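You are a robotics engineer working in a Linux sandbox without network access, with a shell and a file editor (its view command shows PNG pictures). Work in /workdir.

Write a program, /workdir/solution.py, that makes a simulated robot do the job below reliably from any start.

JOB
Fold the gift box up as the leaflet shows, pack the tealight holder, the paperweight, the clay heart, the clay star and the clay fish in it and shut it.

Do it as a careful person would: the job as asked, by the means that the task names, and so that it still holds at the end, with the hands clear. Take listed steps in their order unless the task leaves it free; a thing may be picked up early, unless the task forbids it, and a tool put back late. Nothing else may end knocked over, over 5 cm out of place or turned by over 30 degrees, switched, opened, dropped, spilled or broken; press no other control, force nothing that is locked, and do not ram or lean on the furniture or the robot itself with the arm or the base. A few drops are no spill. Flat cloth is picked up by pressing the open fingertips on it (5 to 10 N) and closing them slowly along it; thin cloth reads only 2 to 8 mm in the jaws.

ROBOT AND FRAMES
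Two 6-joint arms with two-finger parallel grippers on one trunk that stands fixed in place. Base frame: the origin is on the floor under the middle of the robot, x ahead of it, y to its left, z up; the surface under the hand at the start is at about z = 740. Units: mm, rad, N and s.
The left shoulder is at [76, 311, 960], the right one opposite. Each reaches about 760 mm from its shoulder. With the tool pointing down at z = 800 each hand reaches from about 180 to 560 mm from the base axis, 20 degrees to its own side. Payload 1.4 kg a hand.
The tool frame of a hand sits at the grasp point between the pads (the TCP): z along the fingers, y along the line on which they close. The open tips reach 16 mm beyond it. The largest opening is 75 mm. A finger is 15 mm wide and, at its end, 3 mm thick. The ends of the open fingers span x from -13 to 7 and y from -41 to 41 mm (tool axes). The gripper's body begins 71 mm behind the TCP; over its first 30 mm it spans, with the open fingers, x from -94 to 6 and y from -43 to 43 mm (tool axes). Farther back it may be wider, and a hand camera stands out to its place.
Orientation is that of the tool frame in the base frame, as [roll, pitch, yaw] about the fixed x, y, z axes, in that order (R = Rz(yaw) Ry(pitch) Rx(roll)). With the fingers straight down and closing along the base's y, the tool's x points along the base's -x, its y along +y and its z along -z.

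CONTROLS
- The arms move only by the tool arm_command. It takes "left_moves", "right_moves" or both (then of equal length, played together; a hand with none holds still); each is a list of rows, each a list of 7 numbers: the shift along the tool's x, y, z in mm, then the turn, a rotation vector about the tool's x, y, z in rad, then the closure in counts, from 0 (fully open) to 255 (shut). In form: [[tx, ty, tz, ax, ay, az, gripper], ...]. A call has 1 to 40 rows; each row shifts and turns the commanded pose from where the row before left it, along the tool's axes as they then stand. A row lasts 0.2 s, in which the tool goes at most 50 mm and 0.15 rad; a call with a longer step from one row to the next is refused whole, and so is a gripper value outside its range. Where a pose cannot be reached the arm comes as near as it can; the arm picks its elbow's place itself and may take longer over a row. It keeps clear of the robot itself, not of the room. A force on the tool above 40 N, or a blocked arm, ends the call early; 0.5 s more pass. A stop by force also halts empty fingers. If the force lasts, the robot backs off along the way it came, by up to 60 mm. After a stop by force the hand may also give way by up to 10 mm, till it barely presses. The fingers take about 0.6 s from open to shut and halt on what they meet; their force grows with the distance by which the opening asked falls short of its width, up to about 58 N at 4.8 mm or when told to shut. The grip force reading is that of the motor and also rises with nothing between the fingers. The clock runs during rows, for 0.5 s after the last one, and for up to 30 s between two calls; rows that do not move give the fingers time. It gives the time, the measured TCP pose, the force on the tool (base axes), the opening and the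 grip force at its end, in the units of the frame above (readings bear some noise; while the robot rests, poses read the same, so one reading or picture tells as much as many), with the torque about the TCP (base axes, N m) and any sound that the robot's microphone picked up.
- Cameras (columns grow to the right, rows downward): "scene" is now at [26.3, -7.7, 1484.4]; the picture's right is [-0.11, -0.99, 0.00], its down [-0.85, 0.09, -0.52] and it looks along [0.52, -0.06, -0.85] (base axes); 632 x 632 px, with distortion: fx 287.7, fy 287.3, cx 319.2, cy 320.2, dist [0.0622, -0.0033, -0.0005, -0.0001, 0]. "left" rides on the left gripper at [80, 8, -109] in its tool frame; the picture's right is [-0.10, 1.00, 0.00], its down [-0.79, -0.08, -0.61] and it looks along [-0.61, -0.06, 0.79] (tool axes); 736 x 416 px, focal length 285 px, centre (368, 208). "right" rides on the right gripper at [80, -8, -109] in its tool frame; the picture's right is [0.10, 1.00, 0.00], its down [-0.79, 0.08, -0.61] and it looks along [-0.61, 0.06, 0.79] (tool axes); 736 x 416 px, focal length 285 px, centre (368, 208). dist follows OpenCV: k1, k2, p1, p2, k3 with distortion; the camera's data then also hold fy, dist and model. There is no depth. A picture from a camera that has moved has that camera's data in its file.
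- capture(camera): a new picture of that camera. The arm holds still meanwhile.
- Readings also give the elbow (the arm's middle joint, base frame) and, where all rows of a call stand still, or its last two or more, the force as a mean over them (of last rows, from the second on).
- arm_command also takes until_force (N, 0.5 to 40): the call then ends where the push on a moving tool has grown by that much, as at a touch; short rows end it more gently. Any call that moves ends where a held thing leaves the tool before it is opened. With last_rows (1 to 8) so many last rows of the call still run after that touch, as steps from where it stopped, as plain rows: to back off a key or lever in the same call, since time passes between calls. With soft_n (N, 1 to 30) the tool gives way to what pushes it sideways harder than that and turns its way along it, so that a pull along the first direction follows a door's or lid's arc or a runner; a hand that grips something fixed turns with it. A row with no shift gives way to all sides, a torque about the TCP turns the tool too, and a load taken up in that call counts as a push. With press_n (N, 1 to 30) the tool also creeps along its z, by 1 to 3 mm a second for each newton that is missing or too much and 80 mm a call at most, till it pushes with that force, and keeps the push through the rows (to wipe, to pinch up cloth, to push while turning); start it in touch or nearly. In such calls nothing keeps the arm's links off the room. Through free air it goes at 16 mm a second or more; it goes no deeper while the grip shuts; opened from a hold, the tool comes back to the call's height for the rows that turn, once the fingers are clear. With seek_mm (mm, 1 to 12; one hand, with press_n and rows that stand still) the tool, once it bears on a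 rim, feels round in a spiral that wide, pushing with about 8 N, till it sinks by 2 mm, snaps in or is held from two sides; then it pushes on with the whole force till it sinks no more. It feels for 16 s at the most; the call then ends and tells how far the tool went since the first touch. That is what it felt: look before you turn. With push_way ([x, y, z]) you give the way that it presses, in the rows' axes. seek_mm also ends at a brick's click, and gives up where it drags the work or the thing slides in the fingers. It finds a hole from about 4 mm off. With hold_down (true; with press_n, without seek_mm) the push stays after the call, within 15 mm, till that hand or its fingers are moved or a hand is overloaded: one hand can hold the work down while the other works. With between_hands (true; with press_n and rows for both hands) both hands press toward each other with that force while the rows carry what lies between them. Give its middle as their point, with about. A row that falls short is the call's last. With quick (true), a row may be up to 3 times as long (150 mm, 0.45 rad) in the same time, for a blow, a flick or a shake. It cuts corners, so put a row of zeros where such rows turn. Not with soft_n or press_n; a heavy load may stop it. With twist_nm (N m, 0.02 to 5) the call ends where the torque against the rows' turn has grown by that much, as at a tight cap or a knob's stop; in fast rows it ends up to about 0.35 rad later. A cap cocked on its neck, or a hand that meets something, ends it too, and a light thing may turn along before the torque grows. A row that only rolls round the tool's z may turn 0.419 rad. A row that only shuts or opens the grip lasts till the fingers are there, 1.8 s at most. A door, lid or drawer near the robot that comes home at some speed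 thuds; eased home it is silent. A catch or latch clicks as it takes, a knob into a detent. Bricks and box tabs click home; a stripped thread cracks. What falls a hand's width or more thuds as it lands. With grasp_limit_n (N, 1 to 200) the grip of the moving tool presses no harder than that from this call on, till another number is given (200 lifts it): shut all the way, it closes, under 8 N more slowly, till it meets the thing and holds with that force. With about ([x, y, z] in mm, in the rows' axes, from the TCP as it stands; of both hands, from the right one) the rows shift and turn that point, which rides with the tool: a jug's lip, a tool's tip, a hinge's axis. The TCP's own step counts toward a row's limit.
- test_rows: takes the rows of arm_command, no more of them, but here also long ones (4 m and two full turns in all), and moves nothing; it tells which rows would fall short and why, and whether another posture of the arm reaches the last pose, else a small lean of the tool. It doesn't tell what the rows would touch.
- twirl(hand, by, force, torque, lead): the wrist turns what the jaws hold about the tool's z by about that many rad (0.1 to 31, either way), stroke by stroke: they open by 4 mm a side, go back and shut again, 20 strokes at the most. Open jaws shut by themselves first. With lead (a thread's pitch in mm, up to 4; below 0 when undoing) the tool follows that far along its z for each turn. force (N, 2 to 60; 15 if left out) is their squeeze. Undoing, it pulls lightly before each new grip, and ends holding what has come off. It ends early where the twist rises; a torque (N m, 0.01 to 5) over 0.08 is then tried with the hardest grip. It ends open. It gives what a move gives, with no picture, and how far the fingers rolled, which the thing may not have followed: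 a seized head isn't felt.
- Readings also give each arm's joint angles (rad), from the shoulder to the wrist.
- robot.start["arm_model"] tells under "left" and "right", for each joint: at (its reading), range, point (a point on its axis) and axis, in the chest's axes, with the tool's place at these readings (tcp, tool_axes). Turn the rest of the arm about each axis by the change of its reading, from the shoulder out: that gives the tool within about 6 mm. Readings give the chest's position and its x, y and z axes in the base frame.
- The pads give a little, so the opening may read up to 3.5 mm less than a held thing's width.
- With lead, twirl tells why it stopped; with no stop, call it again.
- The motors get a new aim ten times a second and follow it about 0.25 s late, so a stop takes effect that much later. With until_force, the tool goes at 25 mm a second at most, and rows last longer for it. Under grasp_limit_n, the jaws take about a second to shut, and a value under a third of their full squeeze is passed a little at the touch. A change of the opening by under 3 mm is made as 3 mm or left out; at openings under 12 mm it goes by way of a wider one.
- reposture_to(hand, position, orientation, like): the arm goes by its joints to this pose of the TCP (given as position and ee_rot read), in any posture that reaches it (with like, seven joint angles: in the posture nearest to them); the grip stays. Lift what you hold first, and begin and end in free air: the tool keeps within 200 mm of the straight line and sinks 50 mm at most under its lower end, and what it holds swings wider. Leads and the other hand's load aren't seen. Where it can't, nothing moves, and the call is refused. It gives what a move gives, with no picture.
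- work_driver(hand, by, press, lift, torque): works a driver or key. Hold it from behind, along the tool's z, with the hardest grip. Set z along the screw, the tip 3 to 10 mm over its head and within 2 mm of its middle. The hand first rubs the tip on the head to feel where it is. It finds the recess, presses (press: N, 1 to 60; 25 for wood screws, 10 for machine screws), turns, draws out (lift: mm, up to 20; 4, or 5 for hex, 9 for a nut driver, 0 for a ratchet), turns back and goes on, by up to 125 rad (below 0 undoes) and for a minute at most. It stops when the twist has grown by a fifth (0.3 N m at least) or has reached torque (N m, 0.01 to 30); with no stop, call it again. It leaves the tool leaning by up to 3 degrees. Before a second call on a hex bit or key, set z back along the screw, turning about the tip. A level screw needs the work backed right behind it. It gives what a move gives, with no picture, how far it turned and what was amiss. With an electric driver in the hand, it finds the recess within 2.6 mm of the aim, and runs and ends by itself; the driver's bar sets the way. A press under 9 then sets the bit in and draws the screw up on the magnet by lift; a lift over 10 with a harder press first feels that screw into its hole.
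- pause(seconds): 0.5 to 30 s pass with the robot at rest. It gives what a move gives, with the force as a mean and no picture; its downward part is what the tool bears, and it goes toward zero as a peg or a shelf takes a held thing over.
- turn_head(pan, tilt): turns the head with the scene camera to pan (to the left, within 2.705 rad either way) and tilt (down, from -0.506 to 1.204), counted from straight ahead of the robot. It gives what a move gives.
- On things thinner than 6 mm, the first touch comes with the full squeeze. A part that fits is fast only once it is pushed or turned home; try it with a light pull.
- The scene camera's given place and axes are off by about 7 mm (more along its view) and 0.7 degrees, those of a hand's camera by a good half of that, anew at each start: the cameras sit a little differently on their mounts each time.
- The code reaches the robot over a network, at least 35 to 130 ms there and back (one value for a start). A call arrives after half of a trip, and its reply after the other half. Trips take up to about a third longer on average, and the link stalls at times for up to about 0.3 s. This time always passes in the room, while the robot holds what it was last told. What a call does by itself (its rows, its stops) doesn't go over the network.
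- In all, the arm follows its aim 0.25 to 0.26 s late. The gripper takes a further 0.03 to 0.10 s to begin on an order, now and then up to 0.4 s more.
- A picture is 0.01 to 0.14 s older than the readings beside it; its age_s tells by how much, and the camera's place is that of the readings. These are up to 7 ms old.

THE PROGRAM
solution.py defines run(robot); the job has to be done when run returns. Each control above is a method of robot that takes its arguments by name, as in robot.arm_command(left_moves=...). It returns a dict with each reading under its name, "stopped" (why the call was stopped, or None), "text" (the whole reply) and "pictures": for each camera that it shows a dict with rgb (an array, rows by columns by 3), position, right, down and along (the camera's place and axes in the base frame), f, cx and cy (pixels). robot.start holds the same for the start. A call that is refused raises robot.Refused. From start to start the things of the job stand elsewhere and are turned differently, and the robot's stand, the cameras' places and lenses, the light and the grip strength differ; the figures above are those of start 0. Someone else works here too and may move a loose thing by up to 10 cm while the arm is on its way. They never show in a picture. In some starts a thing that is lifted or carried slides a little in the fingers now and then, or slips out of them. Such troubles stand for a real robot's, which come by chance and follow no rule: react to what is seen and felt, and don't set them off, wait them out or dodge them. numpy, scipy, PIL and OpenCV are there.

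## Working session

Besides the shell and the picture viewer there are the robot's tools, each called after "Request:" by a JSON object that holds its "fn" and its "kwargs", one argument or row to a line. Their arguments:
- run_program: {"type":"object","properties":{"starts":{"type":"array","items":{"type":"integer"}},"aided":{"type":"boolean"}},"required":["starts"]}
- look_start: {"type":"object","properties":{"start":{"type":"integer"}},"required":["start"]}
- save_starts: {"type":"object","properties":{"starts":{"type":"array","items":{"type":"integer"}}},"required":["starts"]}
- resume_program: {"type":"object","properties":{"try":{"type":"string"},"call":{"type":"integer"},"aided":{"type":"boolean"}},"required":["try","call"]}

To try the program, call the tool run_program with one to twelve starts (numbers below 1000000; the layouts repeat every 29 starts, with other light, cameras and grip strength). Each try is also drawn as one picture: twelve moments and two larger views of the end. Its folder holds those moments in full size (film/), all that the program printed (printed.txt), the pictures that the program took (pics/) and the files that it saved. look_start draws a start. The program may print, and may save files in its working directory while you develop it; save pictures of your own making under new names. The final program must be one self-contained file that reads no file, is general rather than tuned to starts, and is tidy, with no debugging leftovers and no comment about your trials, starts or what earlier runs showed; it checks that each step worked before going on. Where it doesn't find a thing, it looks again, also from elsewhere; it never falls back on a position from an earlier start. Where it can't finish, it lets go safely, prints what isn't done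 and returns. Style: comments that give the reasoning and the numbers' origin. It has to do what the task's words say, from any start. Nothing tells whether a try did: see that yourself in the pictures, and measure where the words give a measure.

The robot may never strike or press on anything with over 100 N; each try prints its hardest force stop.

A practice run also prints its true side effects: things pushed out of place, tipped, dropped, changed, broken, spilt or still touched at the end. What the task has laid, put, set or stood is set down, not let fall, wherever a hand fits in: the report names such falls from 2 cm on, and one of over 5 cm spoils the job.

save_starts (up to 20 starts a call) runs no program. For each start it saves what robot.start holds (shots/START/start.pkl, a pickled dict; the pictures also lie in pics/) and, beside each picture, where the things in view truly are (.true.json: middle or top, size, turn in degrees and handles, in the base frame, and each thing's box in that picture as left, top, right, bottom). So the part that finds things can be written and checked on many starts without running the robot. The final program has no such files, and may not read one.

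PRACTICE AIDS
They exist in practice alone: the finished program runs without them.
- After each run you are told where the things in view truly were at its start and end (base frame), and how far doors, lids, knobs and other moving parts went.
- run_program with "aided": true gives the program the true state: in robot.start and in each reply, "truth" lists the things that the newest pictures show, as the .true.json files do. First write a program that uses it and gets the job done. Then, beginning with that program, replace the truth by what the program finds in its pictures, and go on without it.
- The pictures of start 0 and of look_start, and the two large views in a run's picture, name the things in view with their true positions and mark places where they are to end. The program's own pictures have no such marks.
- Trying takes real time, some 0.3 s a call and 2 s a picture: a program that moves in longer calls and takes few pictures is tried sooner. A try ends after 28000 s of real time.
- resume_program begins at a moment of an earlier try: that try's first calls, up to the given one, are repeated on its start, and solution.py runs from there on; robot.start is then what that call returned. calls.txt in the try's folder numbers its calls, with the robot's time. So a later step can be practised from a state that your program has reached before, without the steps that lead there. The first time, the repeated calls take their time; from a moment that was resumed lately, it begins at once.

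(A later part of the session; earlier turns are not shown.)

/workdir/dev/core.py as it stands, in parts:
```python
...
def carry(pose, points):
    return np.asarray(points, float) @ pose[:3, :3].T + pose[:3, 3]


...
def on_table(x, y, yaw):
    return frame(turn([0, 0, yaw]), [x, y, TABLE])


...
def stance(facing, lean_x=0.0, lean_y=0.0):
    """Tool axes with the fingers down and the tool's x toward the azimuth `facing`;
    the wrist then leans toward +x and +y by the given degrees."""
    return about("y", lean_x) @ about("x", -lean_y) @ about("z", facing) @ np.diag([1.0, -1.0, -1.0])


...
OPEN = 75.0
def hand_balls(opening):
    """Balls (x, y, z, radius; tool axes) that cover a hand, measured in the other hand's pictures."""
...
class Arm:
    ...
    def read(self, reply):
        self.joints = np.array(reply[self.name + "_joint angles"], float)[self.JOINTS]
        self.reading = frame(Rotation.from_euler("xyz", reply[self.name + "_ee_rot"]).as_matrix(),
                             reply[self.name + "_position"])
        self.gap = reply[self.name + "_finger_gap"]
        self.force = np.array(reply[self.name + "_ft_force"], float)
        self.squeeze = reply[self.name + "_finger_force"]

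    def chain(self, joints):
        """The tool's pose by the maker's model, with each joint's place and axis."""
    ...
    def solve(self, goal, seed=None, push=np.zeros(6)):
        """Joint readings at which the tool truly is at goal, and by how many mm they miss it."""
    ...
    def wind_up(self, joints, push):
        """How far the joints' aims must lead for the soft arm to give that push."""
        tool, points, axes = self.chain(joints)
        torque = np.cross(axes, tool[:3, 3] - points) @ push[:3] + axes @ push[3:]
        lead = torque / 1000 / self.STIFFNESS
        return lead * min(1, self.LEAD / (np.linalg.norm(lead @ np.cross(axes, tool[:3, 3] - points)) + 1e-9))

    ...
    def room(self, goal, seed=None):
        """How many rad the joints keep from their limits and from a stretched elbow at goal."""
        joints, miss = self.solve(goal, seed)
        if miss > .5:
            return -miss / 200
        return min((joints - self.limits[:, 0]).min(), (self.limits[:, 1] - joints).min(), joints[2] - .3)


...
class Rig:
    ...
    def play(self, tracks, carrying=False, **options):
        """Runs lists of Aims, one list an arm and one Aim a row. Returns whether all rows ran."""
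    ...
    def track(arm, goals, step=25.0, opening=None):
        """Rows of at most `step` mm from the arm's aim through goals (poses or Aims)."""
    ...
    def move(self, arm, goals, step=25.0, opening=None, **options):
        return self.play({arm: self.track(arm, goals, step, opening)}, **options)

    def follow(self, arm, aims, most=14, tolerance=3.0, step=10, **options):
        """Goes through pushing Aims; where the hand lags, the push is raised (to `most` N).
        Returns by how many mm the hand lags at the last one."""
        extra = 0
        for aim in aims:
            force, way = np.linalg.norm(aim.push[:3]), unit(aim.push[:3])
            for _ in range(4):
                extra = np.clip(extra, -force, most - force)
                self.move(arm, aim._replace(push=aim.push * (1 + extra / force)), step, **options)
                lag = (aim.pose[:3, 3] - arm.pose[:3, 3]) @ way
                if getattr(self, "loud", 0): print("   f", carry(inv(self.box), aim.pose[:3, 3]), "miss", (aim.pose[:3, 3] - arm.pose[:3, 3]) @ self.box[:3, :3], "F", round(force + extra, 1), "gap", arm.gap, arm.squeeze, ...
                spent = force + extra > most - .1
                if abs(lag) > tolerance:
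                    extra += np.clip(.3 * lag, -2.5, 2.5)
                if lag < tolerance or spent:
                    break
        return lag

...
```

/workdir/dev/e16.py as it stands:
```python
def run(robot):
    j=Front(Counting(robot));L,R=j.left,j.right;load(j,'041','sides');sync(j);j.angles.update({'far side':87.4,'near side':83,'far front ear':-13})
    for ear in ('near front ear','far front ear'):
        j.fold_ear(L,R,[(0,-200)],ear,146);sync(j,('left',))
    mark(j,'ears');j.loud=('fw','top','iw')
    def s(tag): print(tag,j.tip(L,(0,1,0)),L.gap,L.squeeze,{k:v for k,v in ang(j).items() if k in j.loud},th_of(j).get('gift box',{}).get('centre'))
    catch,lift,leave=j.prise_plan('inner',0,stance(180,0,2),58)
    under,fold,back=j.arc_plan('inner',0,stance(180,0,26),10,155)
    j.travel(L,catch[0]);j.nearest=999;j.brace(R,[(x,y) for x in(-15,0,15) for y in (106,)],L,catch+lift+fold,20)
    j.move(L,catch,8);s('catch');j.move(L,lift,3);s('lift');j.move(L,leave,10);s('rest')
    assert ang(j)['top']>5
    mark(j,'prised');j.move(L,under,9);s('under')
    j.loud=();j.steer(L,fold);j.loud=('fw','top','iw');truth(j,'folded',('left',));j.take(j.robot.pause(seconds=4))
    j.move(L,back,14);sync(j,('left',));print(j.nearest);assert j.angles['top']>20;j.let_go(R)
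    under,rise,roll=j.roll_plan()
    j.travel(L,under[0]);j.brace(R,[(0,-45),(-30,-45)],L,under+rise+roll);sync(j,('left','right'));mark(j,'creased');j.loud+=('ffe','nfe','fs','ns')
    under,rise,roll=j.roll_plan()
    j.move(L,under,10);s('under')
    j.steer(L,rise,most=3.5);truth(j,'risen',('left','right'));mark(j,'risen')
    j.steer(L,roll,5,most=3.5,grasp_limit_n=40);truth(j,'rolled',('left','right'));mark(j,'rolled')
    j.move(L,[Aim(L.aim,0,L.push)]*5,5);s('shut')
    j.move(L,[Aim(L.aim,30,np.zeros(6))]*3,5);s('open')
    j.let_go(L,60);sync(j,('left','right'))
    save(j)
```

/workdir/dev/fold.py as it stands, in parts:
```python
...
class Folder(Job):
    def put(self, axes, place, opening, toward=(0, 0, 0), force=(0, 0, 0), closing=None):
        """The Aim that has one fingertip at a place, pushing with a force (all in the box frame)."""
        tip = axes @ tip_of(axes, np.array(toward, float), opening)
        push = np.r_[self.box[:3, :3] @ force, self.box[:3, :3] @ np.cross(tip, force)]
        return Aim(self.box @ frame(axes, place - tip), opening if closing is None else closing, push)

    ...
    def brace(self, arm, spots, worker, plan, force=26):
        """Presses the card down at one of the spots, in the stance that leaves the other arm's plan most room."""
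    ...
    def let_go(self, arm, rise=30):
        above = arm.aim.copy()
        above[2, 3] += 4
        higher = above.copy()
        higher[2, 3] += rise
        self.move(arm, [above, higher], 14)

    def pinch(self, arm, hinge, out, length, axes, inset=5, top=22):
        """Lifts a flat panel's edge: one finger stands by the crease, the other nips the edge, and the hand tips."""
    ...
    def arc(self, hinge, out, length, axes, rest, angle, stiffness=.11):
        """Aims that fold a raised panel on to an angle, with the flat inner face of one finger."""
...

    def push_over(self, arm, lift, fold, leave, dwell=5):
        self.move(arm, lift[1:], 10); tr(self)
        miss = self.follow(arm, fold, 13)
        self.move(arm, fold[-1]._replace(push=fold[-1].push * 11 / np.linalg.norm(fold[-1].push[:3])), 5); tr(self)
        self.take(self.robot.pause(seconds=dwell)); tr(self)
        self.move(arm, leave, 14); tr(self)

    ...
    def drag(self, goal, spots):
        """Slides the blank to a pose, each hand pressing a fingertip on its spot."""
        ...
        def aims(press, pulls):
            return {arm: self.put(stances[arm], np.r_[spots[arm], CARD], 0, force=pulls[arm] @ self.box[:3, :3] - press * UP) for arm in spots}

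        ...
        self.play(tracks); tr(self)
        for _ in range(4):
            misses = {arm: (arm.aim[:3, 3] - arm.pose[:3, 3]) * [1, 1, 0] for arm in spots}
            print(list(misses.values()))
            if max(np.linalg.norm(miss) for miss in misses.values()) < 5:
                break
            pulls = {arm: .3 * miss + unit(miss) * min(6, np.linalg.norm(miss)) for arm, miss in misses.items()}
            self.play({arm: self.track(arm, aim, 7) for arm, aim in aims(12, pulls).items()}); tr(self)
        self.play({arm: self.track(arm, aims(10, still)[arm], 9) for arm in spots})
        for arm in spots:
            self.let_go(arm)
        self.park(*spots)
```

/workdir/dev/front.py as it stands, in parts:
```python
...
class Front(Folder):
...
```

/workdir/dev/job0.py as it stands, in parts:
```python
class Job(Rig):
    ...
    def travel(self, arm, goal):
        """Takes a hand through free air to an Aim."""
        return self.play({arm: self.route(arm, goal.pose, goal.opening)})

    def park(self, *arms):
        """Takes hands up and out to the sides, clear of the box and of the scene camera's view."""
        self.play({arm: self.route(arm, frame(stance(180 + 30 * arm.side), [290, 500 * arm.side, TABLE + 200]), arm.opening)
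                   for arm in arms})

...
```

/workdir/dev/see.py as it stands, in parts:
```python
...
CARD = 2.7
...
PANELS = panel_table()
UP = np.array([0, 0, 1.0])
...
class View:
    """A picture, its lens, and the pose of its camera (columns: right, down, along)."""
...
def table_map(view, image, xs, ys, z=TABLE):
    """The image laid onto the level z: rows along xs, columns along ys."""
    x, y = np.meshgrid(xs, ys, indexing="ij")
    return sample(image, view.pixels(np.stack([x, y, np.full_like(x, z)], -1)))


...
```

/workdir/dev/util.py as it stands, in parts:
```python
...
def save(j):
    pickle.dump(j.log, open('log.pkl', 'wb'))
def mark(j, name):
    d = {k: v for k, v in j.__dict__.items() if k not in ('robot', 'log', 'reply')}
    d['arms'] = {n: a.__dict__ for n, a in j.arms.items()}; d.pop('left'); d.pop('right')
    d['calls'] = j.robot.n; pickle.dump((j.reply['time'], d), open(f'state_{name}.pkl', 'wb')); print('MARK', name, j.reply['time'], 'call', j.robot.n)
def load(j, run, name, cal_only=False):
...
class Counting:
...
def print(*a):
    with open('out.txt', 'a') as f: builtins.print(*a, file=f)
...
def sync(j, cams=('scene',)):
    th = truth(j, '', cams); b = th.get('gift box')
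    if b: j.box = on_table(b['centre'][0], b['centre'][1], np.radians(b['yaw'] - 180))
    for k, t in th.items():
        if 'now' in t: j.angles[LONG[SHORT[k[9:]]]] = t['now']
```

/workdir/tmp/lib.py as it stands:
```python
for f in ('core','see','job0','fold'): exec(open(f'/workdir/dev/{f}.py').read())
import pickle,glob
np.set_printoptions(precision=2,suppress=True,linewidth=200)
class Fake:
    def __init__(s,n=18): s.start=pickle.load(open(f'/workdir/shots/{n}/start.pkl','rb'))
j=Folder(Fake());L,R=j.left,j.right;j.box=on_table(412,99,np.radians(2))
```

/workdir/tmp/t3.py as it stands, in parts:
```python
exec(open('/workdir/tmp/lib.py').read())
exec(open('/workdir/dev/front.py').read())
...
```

View /workdir/tmp/m.png

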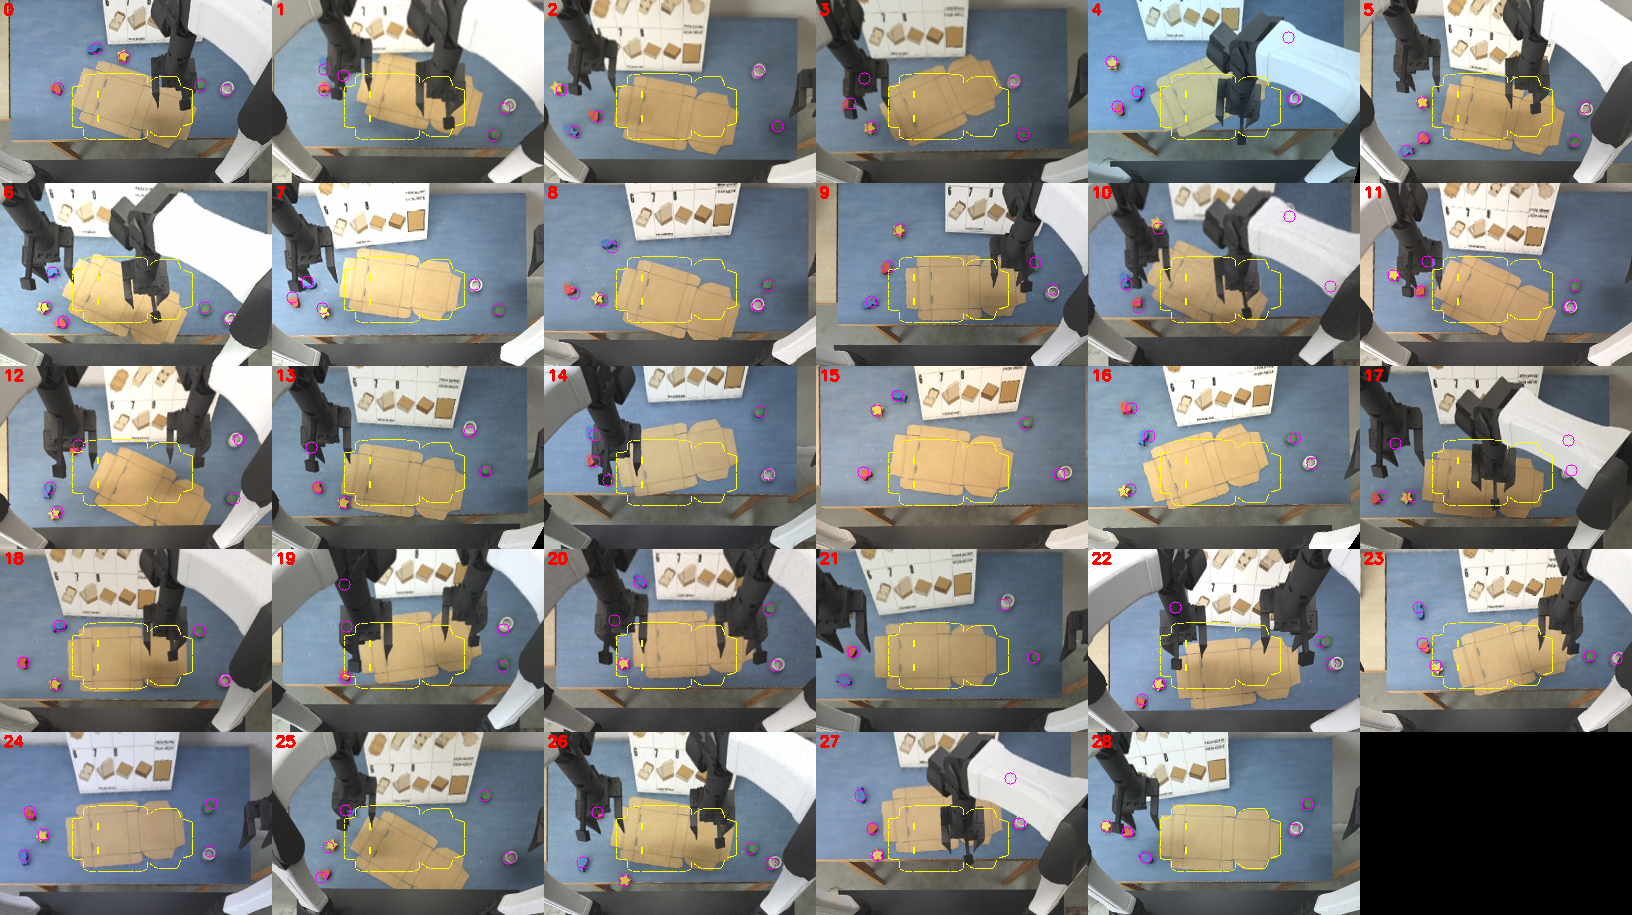

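```bash
cd /workdir && cat > tmp/lay2.py <<'E'
exec(open('/workdir/dev/core.py').read());exec(open('/workdir/dev/see.py').read())
import pickle,json
c=2.
xs,ys=np.arange(100,1000,c),np.arange(-700,700,c);out={}
for n in range(29):
    s=pickle.load(open(f'/workdir/shots/{n}/start.pkl','rb'));v=View(s['pictures']['scene'])
    th={t['name']:t for t in json.load(open(f'/workdir/shots/{n}/pics/000_scene.true.json'))['things']}
    b=th['gift box'];im=np.nan_to_num(table_map(v,v.rgb,xs,ys));w=np.nan_to_num(table_map(v,v.warmth,xs,ys))
    blue=cv2.morphologyEx((w<-.1).astype(np.uint8),cv2.MORPH_OPEN,np.ones((9,9)))
    first=np.where(blue.any(0),xs[blue.argmax(0)],np.nan)
    e=[np.nanpercentile(first[(ys>a)&(ys<a+300)],15) for a in (-450,150)]
    white=cv2.morphologyEx(((im.min(2)>170)&(xs[:,None]>b['centre'][0]+100)&(abs(ys-b['centre'][1])<350)).astype(np.uint8),cv2.MORPH_OPEN,np.ones((7,7)))
    f=np.where(white.any(0),xs[white.argmax(0)],np.nan);m=np.nanmin(f);near=ys[f<m+40]
    yaw=(b['yaw']%360)-180
    out[n]=dict(box=(*b['centre'][:2],yaw),edge=np.mean(e),leaf=m,leafy=(near.min(),near.max()),items={k:t['centre'][:2]+[t['yaw']] for k,t in th.items() if not k.startswith('gift')})
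    print(n,[int(x) for x in out[n]['box']],'edge',np.round(e),'leaf',m,near.min(),near.max(),'room',m-np.mean(e),[tuple(int(x) for x in p[:2]) for p in out[n]['items'].values()])
pickle.dump(out,open('/workdir/tmp/layouts.pkl','wb'))
E
python tmp/lay2.py 2>/dev/null
```

```text
0 [453, 62, -19] edge [288. 278.] leaf 704.0 -158.0 120.0 room 421.0 [(493, -417), (516, -304), (504, 336), (642, 40), (680, 167)]
1 [479, 18, -14] edge [282. 290.] leaf 660.0 -330.0 150.0 room 374.0 [(412, -445), (289, -390), (492, 366), (560, 280), (588, 362)]
2 [393, 69, -11] edge [192. 246.] leaf 582.0 -108.0 328.0 room 363.0 [(578, -366), (332, -452), (377, 356), (495, 521), (309, 461)]
3 [435, 96, 23] edge [250. 232.] leaf 644.0 -66.0 364.0 room 403.0 [(533, -295), (293, -335), (433, 447), (331, 348), (546, 384)]
4 [480, 117, 23] edge [324. 320.] leaf 582.0 -232.0 -156.0 room 260.0 [(457, -325), (730, -304), (419, 468), (625, 493), (490, 379)]
5 [403, 32, -12] edge [238. 190.] leaf 562.0 -50.0 192.0 room 348.0 [(416, -411), (269, -363), (280, 313), (439, 317), (221, 392)]
6 [403, 103, -24] edge [226. 230.] leaf 504.0 -246.0 270.0 room 276.0 [(295, -430), (338, -321), (276, 315), (339, 391), (496, 362)]
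7 [467, 103, -9] edge [228. 224.] leaf 568.0 166.0 318.0 room 342.0 [(445, -311), (332, -418), (383, 508), (334, 372), (457, 442)]
8 [372, 62, -16] edge [242. 244.] leaf 646.0 -238.0 196.0 room 403.0 [(345, -362), (439, -410), (404, 465), (370, 338), (610, 294)]
9 [446, -4, 1] edge [270. 272.] leaf 676.0 -278.0 18.0 room 405.0 [(419, -466), (542, -388), (526, 274), (693, 218), (367, 352)]
10 [439, 125, -26] edge [306. 306.] leaf 568.0 -224.0 -126.0 room 262.0 [(750, -305), (434, -492), (341, 372), (695, 285), (444, 429)]
11 [400, 62, -24] edge [234. 238.] leaf 582.0 -220.0 204.0 room 346.0 [(343, -341), (441, -366), (410, 330), (483, 448), (547, 296)]
12 [362, -25, -26] edge [436. 298.] leaf 558.0 -146.0 104.0 room 191.0 [(570, -477), (304, -454), (541, 249), (244, 341), (352, 371)]
13 [384, 80, -10] edge [242. 232.] leaf 628.0 -212.0 220.0 room 391.0 [(602, -288), (423, -362), (352, 389), (285, 273), (533, 423)]
14 [481, 68, 11] edge [330. 336.] leaf 740.0 -280.0 138.0 room 407.0 [(411, -412), (696, -373), (471, 371), (384, 308), (586, 373)]
15 [484, 75, -8] edge [ nan 738.] leaf 660.0 -262.0 128.0 room nan [(413, -497), (643, -338), (421, 387), (701, 327), (768, 234)]
16 [438, 121, 16] edge [286. 276.] leaf 630.0 -76.0 210.0 room 349.0 [(461, -410), (573, -332), (710, 403), (346, 411), (583, 325)]
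17 [384, 102, -5] edge [270. 230.] leaf 486.0 -246.0 -144.0 room 236.0 [(428, -351), (565, -336), (312, 501), (313, 365), (550, 442)]
18 [412, 99, 2] edge [282. 523.] leaf 596.0 -38.0 324.0 room 193.7 [(312, -414), (535, -299), (388, 496), (292, 346), (554, 331)]
19 [442, 10, 8] edge [300. 300.] leaf 682.0 -166.0 138.0 room 382.0 [(539, -443), (371, -439), (316, 271), (740, 274), (551, 265)]
20 [471, 10, 3] edge [290. 288.] leaf 674.0 -258.0 98.0 room 385.0 [(374, -436), (628, -410), (577, 281), (382, 244), (749, 169)]
21 [418, 141, 1] edge [236. 236.] leaf 608.0 14.0 332.0 room 372.0 [(649, -250), (413, -380), (436, 433), (308, 470)]
22 [349, 9, 6] edge [180. 176.] leaf 546.0 -234.0 70.0 room 368.0 [(384, -489), (482, -448), (223, 355), (296, 278), (635, 208)]
23 [423, -17, 14] edge [280. 272.] leaf 618.0 -198.0 122.0 room 342.0 [(407, -554), (423, -434), (473, 318), (375, 260), (639, 339)]
24 [460, 104, 5] edge [222. 224.] leaf 628.0 -168.0 252.0 room 405.0 [(362, -348), (577, -351), (541, 467), (440, 405), (346, 490)]
25 [355, 54, -30] edge [198. 202.] leaf 574.0 -272.0 132.0 room 374.0 [(330, -463), (615, -354), (247, 376), (380, 345), (546, 270)]
26 [455, 105, -9] edge [234. 230.] leaf 622.0 -116.0 186.0 room 390.0 [(310, -420), (374, -331), (536, 359), (233, 238), (313, 429)]
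27 [512, 111, 4] edge [338. 338.] leaf 614.0 -238.0 -86.0 room 276.0 [(490, -317), (690, -273), (464, 346), (344, 324), (616, 400)]
28 [429, 85, -3] edge [234. 234.] leaf 594.0 80.0 338.0 room 360.0 [(461, -331), (574, -389), (447, 422), (476, 515), (336, 341)]
```

View /workdir/runs/050_start18/film.png

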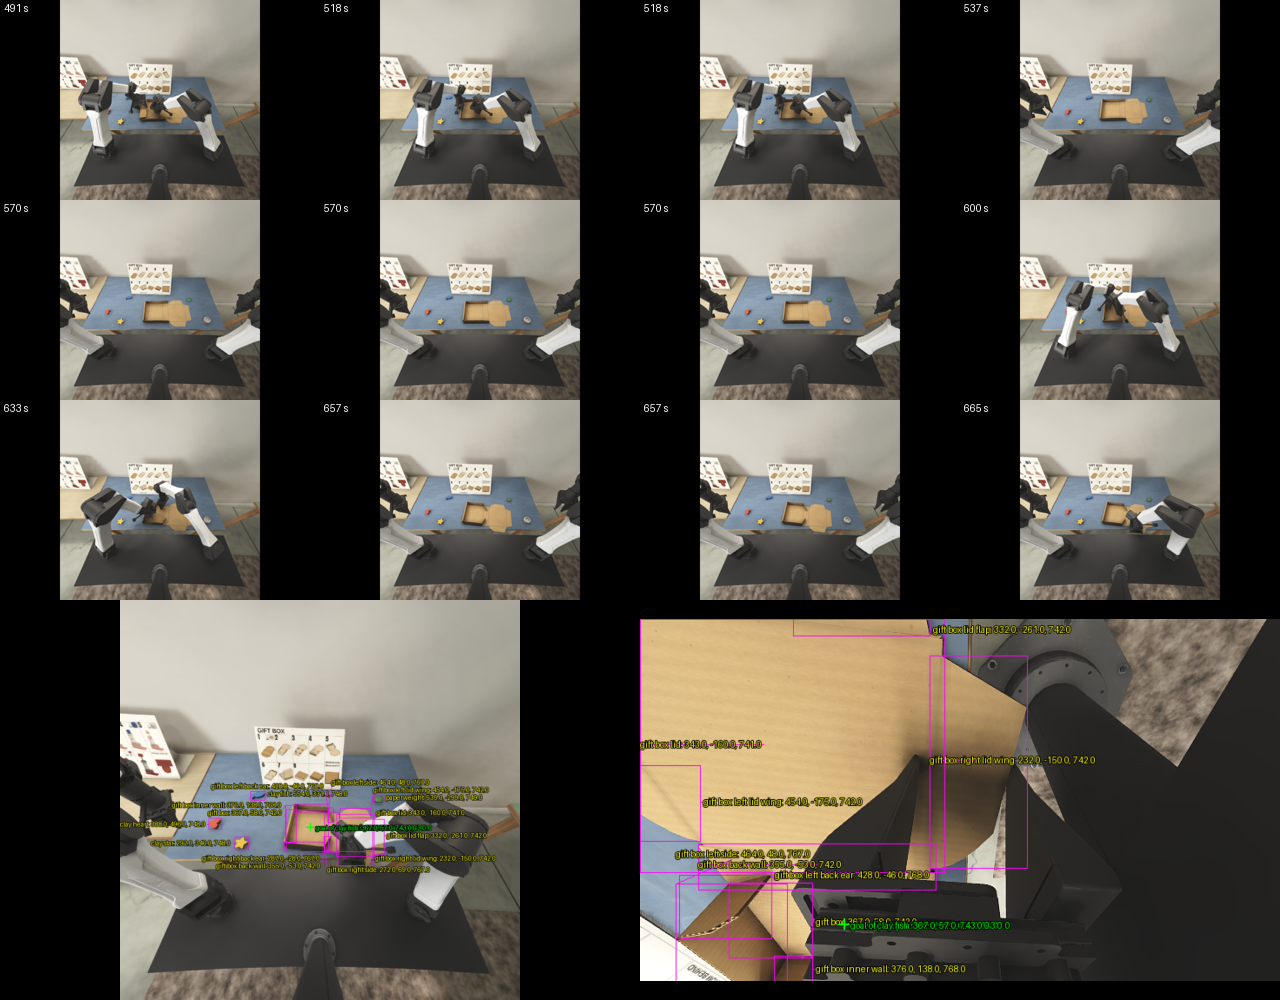

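```bash
cd /workdir && cat > dev/e19.py <<'E'
def run(robot):
    j=Front(Counting(robot));L,R=j.left,j.right;load(j,'050','ears');sync(j)
    j.drag(on_table(392,50,0.02),{L:(0,10),R:(0,-200)});sync(j)
    for name,lx in (('near wing',0),('far wing',5)):
        P=PANELS[name];j.pinch(R,P.hinge,P.out,42.8,stance(270,lx,0));sync(j,('right',))
    P=PANELS['flap'];j.pinch(R,P.hinge,P.out,43.4,stance(180,0,0));sync(j,('right',))
    j.park(R);sync(j);mark(j,'pinched');j.loud=('nw','fwg','flap')
    for name,lx,ang_ in (('near wing',-5,158),('far wing',5,158),('flap',0,95)):
        P=PANELS[name]
        plan=j.arc(P.hinge+([0,0,0] if name=='flap' else [0,-10,0]),P.out,43,stance(180,0,-5) if name=='flap' else stance(270,lx,-22),j.angles[name],ang_)
        j.travel(R,plan[0][0]);j.nearest=999
        j.brace(L,[(-P.out[0]*x,y) for x in (30,60) for y in (-160,-180,-200)],R,sum(plan,[]));sync(j,('right',))
        j.push_over(R,*plan,5,force=7 if name!='flap' else None);j.let_go(L);j.park(L,R);sync(j);print('nearest',j.nearest)
    mark(j,'wings')
    save(j)
E
python - <<'E'
s=open('/workdir/dev/fold.py').read()
s=s.replace("def push_over(self, arm, lift, fold, leave, dwell=5):","def push_over(self, arm, lift, fold, leave, dwell=5, force=11):")
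s=s.replace("        self.move(arm, fold[-1]._replace(push=fold[-1].push * 11 /","        if force: self.move(arm, fold[-1]._replace(push=fold[-1].push * force /")
a=s.index("        for _ in range(4):\n            misses");b=s.index("        self.play({arm: self.track(arm, aims(10, still)")
s=s[:a]+s[b:]
open('/workdir/dev/fold.py','w').write(s)
E
dev/mk.sh core.py see.py job0.py fold.py front.py util.py e19.py
```

```text
(no output)
```

Request:
{"fn": "resume_program", "kwargs": {
  "try": "runs/050_start18",
  "call": 251,
  "aided": true
}}

```text
start 18: the program ran to its end; ended at 1049 s after 141 calls; force stops 0; side effects: none; picture: runs/051_start18/film.png
truly, at the start (base frame, mm): gift box middle [412.0, 99.0, 741.0], turned -178.0 degrees; tealight holder middle [312.0, -414.0, 749.0], turned 127.0 degrees; gift box inside top [412.0, 97.0, 743.0], turned -178.0 degrees; paperweight middle [535.0, -299.0, 749.0], turned -63.0 degrees; clay heart middle [388.0, 496.0, 748.0], turned 177.0 degrees; clay star middle [292.0, 346.0, 748.0], turned -171.0 degrees; clay fish middle [554.0, 331.0, 748.0], turned 111.0 degrees; gift box right lid wing middle [307.0, -127.0, 741.0], turned to 0.0 degrees (shut 90.0, open 0.0); gift box right back ear middle [294.0, -17.0, 741.0], turned to 0.0 degrees (shut 90.0, open 0.0); gift box lid middle [419.0, -121.0, 741.0], turned to 0.0 degrees (shut 90.0, open 0.0); gift box back wall middle [416.0, -14.0, 741.0], turned to -0.0 degrees (shut 90.0, open 0.0); gift box lid flap middle [422.0, -223.0, 741.0], turned to 0.0 degrees (shut 90.0, open 0.0); gift box right side middle [290.0, 95.0, 741.0], turned to 0.0 degrees (shut 90.0, open 0.0); gift box left lid wing middle [531.0, -120.0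, 741.0], turned to 0.0 degrees (shut 90.0, open 0.0); gift box left back ear middle [538.0, -9.0, 741.0], turned to 0.0 degrees (shut 90.0, open 0.0); gift box left side middle [534.0, 102.0, 741.0], turned to 0.0 degrees (shut 90.0, open 0.0)
truly, at the end (base frame, mm): gift box middle [408.0, 72.0, 742.0], turned -179.0 degrees; tealight holder middle [312.0, -414.0, 749.0], turned 127.0 degrees; gift box inside top [408.0, 70.0, 743.0], turned -179.0 degrees; paperweight middle [535.0, -299.0, 749.0], turned -63.0 degrees; clay heart middle [388.0, 496.0, 748.0], turned 177.0 degrees; clay star middle [292.0, 346.0, 748.0], turned -171.0 degrees; clay fish middle [554.0, 331.0, 748.0], turned 111.0 degrees; gift box lid flap middle [415.0, -240.0, 760.0], turned to 59.4 degrees (shut 90.0, open 0.0); gift box wall top middle [406.0, 155.0, 793.0], turned to 82.8 degrees (shut 90.0, open 0.0); gift box front wall middle [406.0, 158.0, 767.0], turned to 89.5 degrees (shut 90.0, open 0.0); gift box right lid wing middle [301.0, -153.0, 742.0], turned to 0.2 degrees (shut 90.0, open 0.0); gift box inner wall middle [406.0, 151.0, 768.0], turned to 96.3 degrees (shut 90.0, open 0.0); gift box lid middle [413.0, -148.0, 741.0], turned to 0.0 degrees (shut 90.0, open 0.0)
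truly, parts that move: gift box right lid wing turns from 90 (shut) to 0 (open) degrees: 0 at the start, -0.1 to 9 on the way, 0.2 at the end; gift box right back ear turns from 90 (shut) to 0 (open) degrees: 0 at the start, -2.4 to 110.5 on the way, 64.6 at the end; gift box lid turns from 90 (shut) to 0 (open) degrees: 0 at the start, -0.2 to 0.4 on the way, 0 at the end; gift box back wall turns from 90 (shut) to 0 (open) degrees: -0 at the start, -1.1 to 0.1 on the way, -0 at the end; gift box lid flap turns from 90 (shut) to 0 (open) degrees: 0 at the start, 0 to 104.8 on the way, 59.4 at the end; gift box right side turns from 90 (shut) to 0 (open) degrees: 0 at the start, 0 to 90.4 on the way, 90 at the end; gift box left lid wing turns from 90 (shut) to 0 (open) degrees: 0 at the start, 0 to 94.1 on the way, 48.2 at the end; gift box left back ear turns from 90 (shut) to 0 (open) degrees: 0 at the start, -14.2 to 110.1 on the way, 60.1 at the end
```

```bash
cd /workdir && dev/o | sed -E "s/'(iw|fw|top|fs|ns|ffe|nfe|nbe|fbe)': [-0-9.]+,? ?//g" | cut -c1-200
```

```text
14:07
 T  ([368.0, 59.0, 741.0], 174.0, 0) {}
 t  673.4 ([394.0, 51.0, 741.0], 178.0, 0) {}
 T  ([393.0, 52.0, 742.0], 178.0, 0) {}
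  !! 694.4 None ["right hand out of reach, approached as far as the arm can: row 11 (row 11: the arm would meet the robot's body; short by 4.0 mm and 0.017 rad)"]
  !! 695.4 None ["right hand out of reach, approached as far as the arm can: row 1 (row 1: the arm would meet the robot's body; short by 32.0 mm and 0.087 rad)"]
pinch 9.600000000000001 0.1 [-127.8 -255.7    2.2] [-179.8 -256.8    8.1] [-0.9  0.3 12. ]
  !! 696.9 None ["right hand out of reach, approached as far as the arm can: row 1 (row 1: the arm would meet the robot's body; short by 27.0 mm and 0.07 rad)"]
-7.599999999999994 0.2 [ 0.5 -2.2 12.7]
 t  696.9 ([391.0, 50.0, 742.0], 177.0, 0) {}
 t  701.4 ([391.0, 50.0, 742.0], 177.0, 0) {}
-7.599999999999994 0.1
  !! 703.6 stopped in row 8 (right hand): the arm was blocked (hand on something outside); the commanded pose is now the measured one []
 t rest 705.4 ([404.0, 67.0, 741.0], -180.0, 0) {}
pinch -9.699999999999996 1.2 [ -97.7 -238.1    0.4] [-130.7 -238.2   -1. ] [-0.4 -0.6 27.3]
-10.699999999999996 0.2 [-1.3 -1.5 24. ]
 t  715.1 ([407.0, 72.0, 742.0], -179.0, 0) {}
 t  719.7 ([407.0, 72.0, 742.0], -179.0, 0) {}
-10.699999999999996 0.0
 t rest 723.7 ([408.0, 73.0, 742.0], -179.0, 0) {}
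pinch -9.799999999999997 1.2 [ -96.5 -237.7    0.1] [-129.5 -237.8   -1.5] [-0.9 -0.5 28.1]
-8.599999999999994 0.1 [-0.8 -1.6 24.5]
 t  733.6 ([408.0, 73.0, 742.0], -179.0, 0) {}
 t  738.2 ([408.0, 73.0, 742.0], -179.0, 0) {}
-8.799999999999997 0.1
 t rest 742.2 ([408.0, 74.0, 741.0], -179.0, 0) {}
pinch -9.5 1.2 [ -94.3 -236.9    0.6] [-127.6 -237.    -1.1] [-1.2 -0.1 25.9]
-10.599999999999994 0.1 [ 0.1 -0.8 25.2]
 t  751.4 ([409.0, 75.0, 742.0], -179.0, 0) {}
 t  756.0 ([409.0, 75.0, 742.0], -179.0, 0) {}
-10.599999999999994 0.0
 t rest 760.0 ([409.0, 75.0, 741.0], -179.0, 0) {}
pinch -7.299999999999997 0.8 [ -94.1 -236.6    0.5] [-129.5 -236.8   -1.3] [ 0.7 -0.5 25.5]
-8.399999999999999 0.0 [-0.8 -0.4 26.1]
 t  769.2 ([409.0, 76.0, 742.0], -179.0, 0) {}
 t  773.8 ([409.0, 76.0, 742.0], -179.0, 0) {}
-8.399999999999999 0.0
 t rest 777.8 ([409.0, 76.0, 741.0], -179.0, 0) {}
 T  ([409.0, 76.0, 741.0], -179.0, 0) {}
pinch -8.899999999999999 2.5 [ 108.1 -227.2   -0.6] [ 141.9 -227.1   -3.3] [-3.3 -1.2 25.5]
-10.299999999999997 0.1 [ 0.9  0.7 22.1]
 t  793.3 ([410.0, 76.0, 742.0], -179.0, 0) {}
 t  797.9 ([410.0, 76.0, 742.0], -179.0, 0) {}
-10.299999999999997 0.0
 t rest 801.9 ([410.0, 76.0, 742.0], -179.0, 0) {}
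pinch -9.5 1.0 [ 109.7 -228.1   -1.4] [ 142.9 -227.7   -3.9] [ 0.9  0.7 25.6]
-10.399999999999999 0.1 [ 3.6  2.5 20.8]
 t  811.4 ([412.0, 75.0, 742.0], -178.0, 0) {}
 t  816.0 ([412.0, 75.0, 742.0], -178.0, 0) {}
-10.399999999999999 0.1
 t rest 820.1 ([411.0, 75.0, 742.0], -178.0, 0) {}
pinch -9.399999999999999 3.7 [ 110.  -229.4   -0.8] [ 143.3 -229.3   -3.2] [ 0.3 -0.5 25.8]
-10.699999999999996 0.0 [ 4.4 -0.2 20.3]
 t  829.1 ([413.0, 74.0, 742.0], -178.0, 0) {}
 t  833.7 ([413.0, 74.0, 742.0], -178.0, 0) {}
-10.699999999999996 0.1
 t rest 837.7 ([412.0, 75.0, 742.0], -178.0, 0) {}
pinch -7.899999999999999 8.8 [ 109.8 -229.9   -0.4] [ 144.6 -229.6   -2.9] [ 0.1  0.3 25.7]
-10.599999999999994 0.0 [ 2.5 -0.1 21.2]
 t  846.9 ([413.0, 74.0, 742.0], -178.0, 0) {}
 t  851.5 ([413.0, 74.0, 742.0], -178.0, 0) {}
-10.599999999999994 0.1
 t rest 855.5 ([413.0, 74.0, 742.0], -178.0, 0) {}
pinch -4.899999999999999 9.3 [ 108.5 -230.2   -0.8] [ 146.3 -230.    -3.4] [-2.2 -0.8 26.1]
-5.0 9.1 [ 2.6 -1.1 20.9]
 t  868.9 ([414.0, 73.0, 742.0], -178.0, 0) {'fwg': 21.1, }
 t  873.5 ([414.0, 73.0, 742.0], -178.0, 0) {'fwg': 21.1, }
-5.0 8.5
 t rest 877.4 ([413.0, 74.0, 742.0], -178.0, 0) {'fwg': 5.7, }
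 T  ([412.0, 74.0, 742.0], -178.0, 0) {'fwg': 6.7, }
pinch 3.1000000000000014 12.2 [  -1.6 -295.2   -0.5] [  -1.2 -341.6   -2.8] [ 1.  -0.2 27.4]
1.8999999999999986 13.0 [-1.5 -2.1 27.4]
 t  896.6 ([412.0, 70.0, 742.0], -178.0, 0) {'flap': 24.8, 'fwg': 6.7, }
 t  901.2 ([412.0, 70.0, 742.0], -178.0, 0) {'flap': 24.8, 'fwg': 6.7, }
1.7000000000000028 12.5
 t rest 905.3 ([412.0, 70.0, 742.0], -178.0, 0) {'flap': 8.8, 'fwg': 6.7, }
 T  ([412.0, 70.0, 742.0], -178.0, 0) {'flap': 8.8, 'fwg': 6.7, }
 T  ([412.0, 70.0, 742.0], -178.0, 0) {'flap': 8.8, }
MARK pinched 911.2 call 338
brace 38 (np.float64(60.0), -180) (-60, 0, 35, array([50., 72., 72., 82., 44.]))
 T  ([412.0, 70.0, 742.0], -178.0, 0) {'fwg': 6.7, 'flap': 8.8, }
 t  932.1 ([409.0, 68.0, 746.0], -175.0, 3) {'nw': 9.0, 'fwg': 6.7, 'flap': 8.8, }
   f [ -89.6 -244.5   43.9] miss [-50.3 -11.5 -14.6] F 5.9 gap 60.4 0.0 {'fwg': 6.7, 'nw': 0.1, 'flap': 8.8} [409.0, 69.0, 742.0]
   f [ -87.7 -244.5   48.3] miss [-33.7  -8.4  -6.3] F 3.9 gap 46.8 0.0 {'fwg': 6.7, 'nw': 0.1, 'flap': 8.8} [409.0, 69.0, 742.0]
   f [ -83.7 -244.5   50.5] miss [-16.7  -5.2   0.2] F 1.9 gap 34.8 0.0 {'nw': 0.1, 'fwg': 6.7, 'flap': 8.8} [409.0, 69.0, 742.0]
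   f [ -74.5 -244.5   49.9] miss [ 0.7 -2.5  5.7] F 0.0 gap 34.8 0.0 {'nw': 0.1, 'fwg': 6.7, 'flap': 8.8} [409.0, 69.0, 742.0]
   f [ -67.1 -244.5   48.4] miss [-2.3 -4.8  4.4] F 0.6 gap 34.8 0.0 {'nw': 0.1, 'fwg': 6.7, 'flap': 8.8} [409.0, 69.0, 742.0]
   f [ -60.3 -244.5   45.2] miss [ 0.9 -3.7  6. ] F 0.1 gap 34.8 0.1 {'nw': 0.1, 'fwg': 6.7, 'flap': 8.8} [409.0, 69.0, 742.0]
   f [ -54.4 -244.5   40.4] miss [-0.6 -3.4  4. ] F 0.7 gap 34.8 0.0 {'nw': 0.1, 'fwg': 6.7, 'flap': 8.8} [409.0, 69.0, 742.0]
   f [ -49.9 -244.5   34.4] miss [ 1.5 -2.1  4.7] F 0.3 gap 34.8 0.0 {'nw': 0.1, 'fwg': 6.7, 'flap': 8.8} [409.0, 69.0, 742.0]
   f [ -48.4 -244.5   31.5] miss [ 2.2 -1.7  5.1] F 0.0 gap 34.8 0.0 {'nw': 0.1, 'fwg': 6.7, 'flap': 8.8} [409.0, 69.0, 742.0]
 t  942.1 ([409.0, 69.0, 742.0], -175.0, 0) {'fwg': 6.7, 'flap': 8.8, 'bw': -0.4, }
 t  947.7 ([409.0, 69.0, 742.0], -175.0, 0) {'fwg': 6.7, 'flap': 8.8, 'bw': -0.4, }
 t  949.7 ([409.0, 69.0, 742.0], -175.0, 0) {'fwg': 6.7, 'bw': -0.4, 'flap': 8.8, }
 T  ([408.0, 70.0, 742.0], -175.0, 0) {'flap': 8.8, }
nearest 51.31241686981632
brace 17 (np.float64(-30.0), -180) (30, -18, 20, array([ 23.,  45.,  31., 105.,  39.]))
 T  ([408.0, 70.0, 742.0], -175.0, 0) {'fwg': 6.7, 'flap': 8.8, }
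 t  980.1 ([407.0, 69.0, 742.0], -177.0, 0) {'fwg': 20.3, 'flap': 8.8, }
   f [  89.6 -244.5   43.9] miss [3.8 2.7 8.2] F 5.9 gap 62.8 3.1 {'fwg': 27.9, 'nw': 0.2, 'flap': 8.8} [407.0, 68.0, 742.0]
   f [  87.7 -244.5   48.3] miss [0.1 3.6 8.3] F 6.4 gap 48.8 3.6 {'fwg': 35.2, 'nw': 0.2, 'flap': 8.8} [407.0, 68.0, 742.0]
   f [  83.7 -244.5   50.5] miss [1.5 3.1 3.5] F 6.9 gap 34.8 3.0 {'fwg': 55.9, 'nw': 0.2, 'flap': 8.8} [407.0, 68.0, 742.0]
   f [  74.5 -244.5   49.9] miss [ 5.4  1.9 -0.9] F 7.5 gap 34.6 2.1 {'fwg': 76.8, 'nw': 0.2, 'flap': 8.8} [407.0, 68.0, 742.0]
   f [  67.1 -244.5   48.4] miss [9.4 0.5 3.1] F 6.5 gap 34.6 1.6 {'fwg': 94.1, 'nw': 0.2, 'flap': 8.8} [407.0, 68.0, 742.0]
   f [  60.3 -244.5   45.2] miss [1.3 0.2 4.5] F 4.6 gap 34.6 1.6 {'fwg': 90.0, 'nw': 0.2, 'flap': 8.8} [407.0, 68.0, 742.0]
   f [  54.4 -244.5   40.4] miss [-5.3 -0.1  5.5] F 4.2 gap 34.5 1.7 {'fwg': 87.0, 'nw': 0.2, 'flap': 8.8} [407.0, 68.0, 742.0]
   f [  49.9 -244.5   34.4] miss [-8.9 -0.5  6.9] F 4.8 gap 34.6 2.1 {'fwg': 88.0, 'nw': 0.2, 'flap': 8.8} [407.0, 68.0, 742.0]
   f [  48.4 -244.5   31.5] miss [-11.   -0.5   7.1] F 5.1 gap 34.6 2.4 {'fwg': 86.8, 'nw': 0.2, 'flap': 8.8} [407.0, 68.0, 742.0]
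 t  990.6 ([407.0, 68.0, 742.0], -179.0, 0) {'fwg': 87.8, 'flap': 8.8, }
 t  996.2 ([407.0, 68.0, 741.0], -179.0, 0) {'fwg': 87.7, 'flap': 8.8, }
 t  998.2 ([408.0, 68.0, 742.0], -179.0, 0) {'fwg': 48.2, 'flap': 8.8, }
 T  ([408.0, 67.0, 742.0], -179.0, 0) {'flap': 8.8, }
nearest 29.653120892904695
brace 36 (np.float64(-0.0), -160) (0, -18, 20, array([ 55.,  74.,  48., 178.,  42.]))
 T  ([408.0, 67.0, 742.0], -179.0, 0) {'flap': 8.8, 'fwg': 48.2, }
 t  1027.6 ([408.0, 69.0, 742.0], -179.0, 0) {'flap': 20.4, 'fwg': 48.2, }
   f [   0.9 -298.    42.5] miss [-1.2 -2.7 10. ] F 5.9 gap 66.9 3.4 {'flap': 26.6, 'fwg': 48.2, 'nw': 0.2} [408.0, 70.0, 742.0]
   f [   0.9 -296.1   47. ] miss [-1.6 -2.5  5.2] F 6.4 gap 52.6 3.3 {'flap': 43.1, 'fwg': 48.2, 'nw': 0.2} [408.0, 72.0, 742.0]
   f [   0.9 -292.1   49.2] miss [-1.5 -1.7  2.1] F 6.9 gap 43.8 3.2 {'flap': 55.2, 'fwg': 48.2, 'nw': 0.2} [407.0, 72.0, 742.0]
   f [   0.9 -283.4   48.5] miss [ -0.8 -14.3   0.3] F 7.4 gap 36.4 2.1 {'flap': 95.7, 'fwg': 48.2, 'nw': 0.2} [407.0, 73.0, 742.0]
 t  1036.8 ([407.0, 73.0, 742.0], -179.0, 0) {'flap': 104.8, 'fwg': 48.2, }
 t  1038.8 ([407.0, 73.0, 742.0], -179.0, 0) {'flap': 59.4, 'fwg': 48.2, }
 T  ([408.0, 72.0, 742.0], -179.0, 0) {'flap': 59.4, }
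nearest 58.034023849590014
MARK wings 1048.8 call 392
```

```bash
cd /workdir && cat > tmp/t4.py <<'E'
exec(open('/workdir/tmp/lib.py').read())
t,d=pickle.load(open(glob.glob('/workdir/runs/050*/state_ears.pkl')[0],'rb'))
for n,a in d['arms'].items(): j.arms[n].__dict__.update(a)
def body(arm,q):
    tool=arm.chain(q)[0];h=hand_balls(OPEN);c=carry(tool,h[:,:3]);m=c[:,2]-h[:,3]<915
    return (c[:,0]-h[:,3])[m].min()-157
for box in ((393,52,-2),(412,99,2)):
  j.box=on_table(box[0],box[1],np.radians(box[2]))
  for name,arm,facings in (('near wing',R,(270,90)),('near side',L,(90,270)),('near side',R,(270,90))):
    P=PANELS[name]
    for f in facings:
      for lx,ly in ((0,0),(0,20*arm.side),(0,-15*arm.side)):
        a=j.put(stance(f,lx-3,ly),P.hinge*[1,1,0]-5*P.out+CARD*UP,56,-P.out,-26*UP)
        q,miss=arm.solve(a.pose,None,a.push);w=arm.wind_up(q,a.push)
        print(box,name,arm.name,f,lx,ly,'miss %.1f room %.2f'%(miss,arm.room(a.pose)),'body %.0f wound %.0f'%(body(arm,q),body(arm,q+w)),(arm.chain(q+w)[0]-arm.chain(q)[0])[:3,3].round(0),np.degrees(w).round(0))
E
python tmp/t4.py
```

```text
(393, 52, -2) near wing right 270 0 0 miss 0.0 room 0.59 body 32 wound -5 [-50. -11. -21.] [ 0.  4.  3.  2. -8.  1.]
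(393, 52, -2) near wing right 270 0 -20 miss 0.0 room 0.40 body 32 wound -29 [-78. -39. -21.] [ 0.  4.  4.  9. -0.  2.]
(393, 52, -2) near wing right 270 0 15 miss 0.0 room 0.77 body 32 wound 12 [-29.  17. -32.] [  0.   4.   2.  -6. -12.  -1.]
(393, 52, -2) near wing right 90 0 0 miss 0.0 room 0.11 body 31 wound -26 [-75. -41. -22.] [ 0.  4.  3.  9.  5. -0.]
(393, 52, -2) near wing right 90 0 -20 miss 0.0 room 0.32 body 33 wound -25 [-69. -42. -35.] [ 0.  4.  3.  9. 14.  1.]
(393, 52, -2) near wing right 90 0 15 miss 19.3 room -0.10 body 29 wound -14 [-56. -26. -18.] [ 0.  4.  3.  5. -2. -1.]
(393, 52, -2) near side left 90 0 0 miss 0.0 room 1.04 body 22 wound -11 [-49.  35. -40.] [ 0.  6.  3.  1. -8.  1.]
(393, 52, -2) near side left 90 0 20 miss 0.0 room 0.72 body 22 wound -25 [-68.  74. -39.] [ 0.  6.  4. 11. -2.  2.]
(393, 52, -2) near side left 90 0 -15 miss 0.0 room 0.81 body 23 wound -1 [-34.  -0. -51.] [  0.   6.   3.  -7. -10.  -0.]
(393, 52, -2) near side left 270 0 0 miss 54.9 room -0.27 body 21 wound -27 [-61.  77. -38.] [ 0.  6.  4. 10.  3. -0.]
(393, 52, -2) near side left 270 0 20 miss 27.8 room -0.14 body 24 wound -28 [-63.  76. -49.] [ 0.  5.  3. 14.  8.  1.]
(393, 52, -2) near side left 270 0 -15 miss 79.1 room -0.40 body 17 wound -13 [-41.  46. -33.] [ 0.  6.  4.  3. -2. -1.]
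(393, 52, -2) near side right 270 0 0 miss 0.0 room 0.83 body 32 wound 4 [-40. -35. -61.] [ 0.  8.  4. -2. -7.  0.]
(393, 52, -2) near side right 270 0 -20 miss 0.0 room 1.13 body 31 wound -10 [-54. -76. -53.] [ 0.  7.  4.  8. -2.  2.]
(393, 52, -2) near side right 270 0 15 miss 0.0 room 0.41 body 33 wound 15 [-27.   1. -76.] [  0.   7.   3. -10.  -9.  -1.]
(393, 52, -2) near side right 90 0 0 miss 110.7 room -0.55 body 17 wound -14 [-47. -81. -52.] [ 0.  7.  4.  8.  2. -0.]
(393, 52, -2) near side right 90 0 -20 miss 96.4 room -0.48 body 21 wound -17 [-48. -81. -56.] [ 0.  5.  3. 12.  5.  0.]
(393, 52, -2) near side right 90 0 15 miss 126.6 room -0.63 body 11 wound -7 [-29. -43. -52.] [ 0.  7.  4. -1. -1. -0.]
(412, 99, 2) near wing right 270 0 0 miss 0.0 room 0.81 body 64 wound 24 [-56. -18. -30.] [ 0.  5.  3.  2. -8.  1.]
(412, 99, 2) near wing right 270 0 -20 miss 0.0 room 0.61 body 64 wound 4 [-80. -47. -29.] [ 0.  5.  4.  9. -0.  2.]
(412, 99, 2) near wing right 270 0 15 miss 0.0 room 0.97 body 65 wound 38 [-37.   9. -41.] [  0.   5.   2.  -5. -12.  -0.]
(412, 99, 2) near wing right 90 0 0 miss 0.0 room 0.09 body 69 wound 8 [-77. -50. -31.] [ 0.  5.  4.  9.  5. -0.]
(412, 99, 2) near wing right 90 0 -20 miss 0.0 room 0.29 body 70 wound 9 [-76. -54. -44.] [ 0.  5.  3. 10. 14.  1.]
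(412, 99, 2) near wing right 90 0 15 miss 16.6 room -0.08 body 65 wound 18 [-60. -33. -26.] [ 0.  5.  3.  5. -2. -1.]
(412, 99, 2) near side left 90 0 0 miss 0.0 room 0.95 body 48 wound 9 [-53.  29. -36.] [ 0.  6.  3.  2. -8.  1.]
(412, 99, 2) near side left 90 0 20 miss 0.0 room 0.66 body 45 wound -12 [-78.  66. -36.] [ 0.  6.  4. 11. -2.  2.]
(412, 99, 2) near side left 90 0 -15 miss 0.0 room 0.87 body 48 wound 24 [-34.  -4. -47.] [  0.   6.   3.  -7. -11.  -0.]
(412, 99, 2) near side left 270 0 0 miss 40.0 room -0.20 body 41 wound -14 [-70.  68. -35.] [ 0.  6.  4. 10.  3. -0.]
(412, 99, 2) near side left 270 0 20 miss 8.5 room -0.04 body 44 wound -15 [-74.  68. -48.] [ 0.  5.  3. 14.  9.  1.]
(412, 99, 2) near side left 270 0 -15 miss 66.9 room -0.33 body 38 wound 2 [-48.  41. -30.] [ 0.  6.  3.  3. -2. -1.]
(412, 99, 2) near side right 270 0 0 miss 0.0 room 0.68 body 49 wound 19 [-44. -41. -74.] [ 0.  8.  4. -1. -7.  1.]
(412, 99, 2) near side right 270 0 -20 miss 0.0 room 1.22 body 48 wound 12 [-51. -74. -60.] [ 0.  7.  4.  8. -2.  2.]
(412, 99, 2) near side right 270 0 15 miss 0.0 room 0.14 body 49 wound 28 [-31.  -4. -89.] [  0.   8.   3. -10.  -9.  -1.]
(412, 99, 2) near side right 90 0 0 miss 98.1 room -0.49 body 38 wound 10 [-44. -78. -60.] [ 0.  7.  4.  7.  2. -0.]
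(412, 99, 2) near side right 90 0 -20 miss 84.8 room -0.42 body 45 wound 9 [-45. -79. -62.] [ 0.  5.  3. 11.  5.  0.]
(412, 99, 2) near side right 90 0 15 miss 114.1 room -0.57 body 30 wound 9 [-33. -50. -65.] [ 0.  8.  4. -0. -1. -0.]
```

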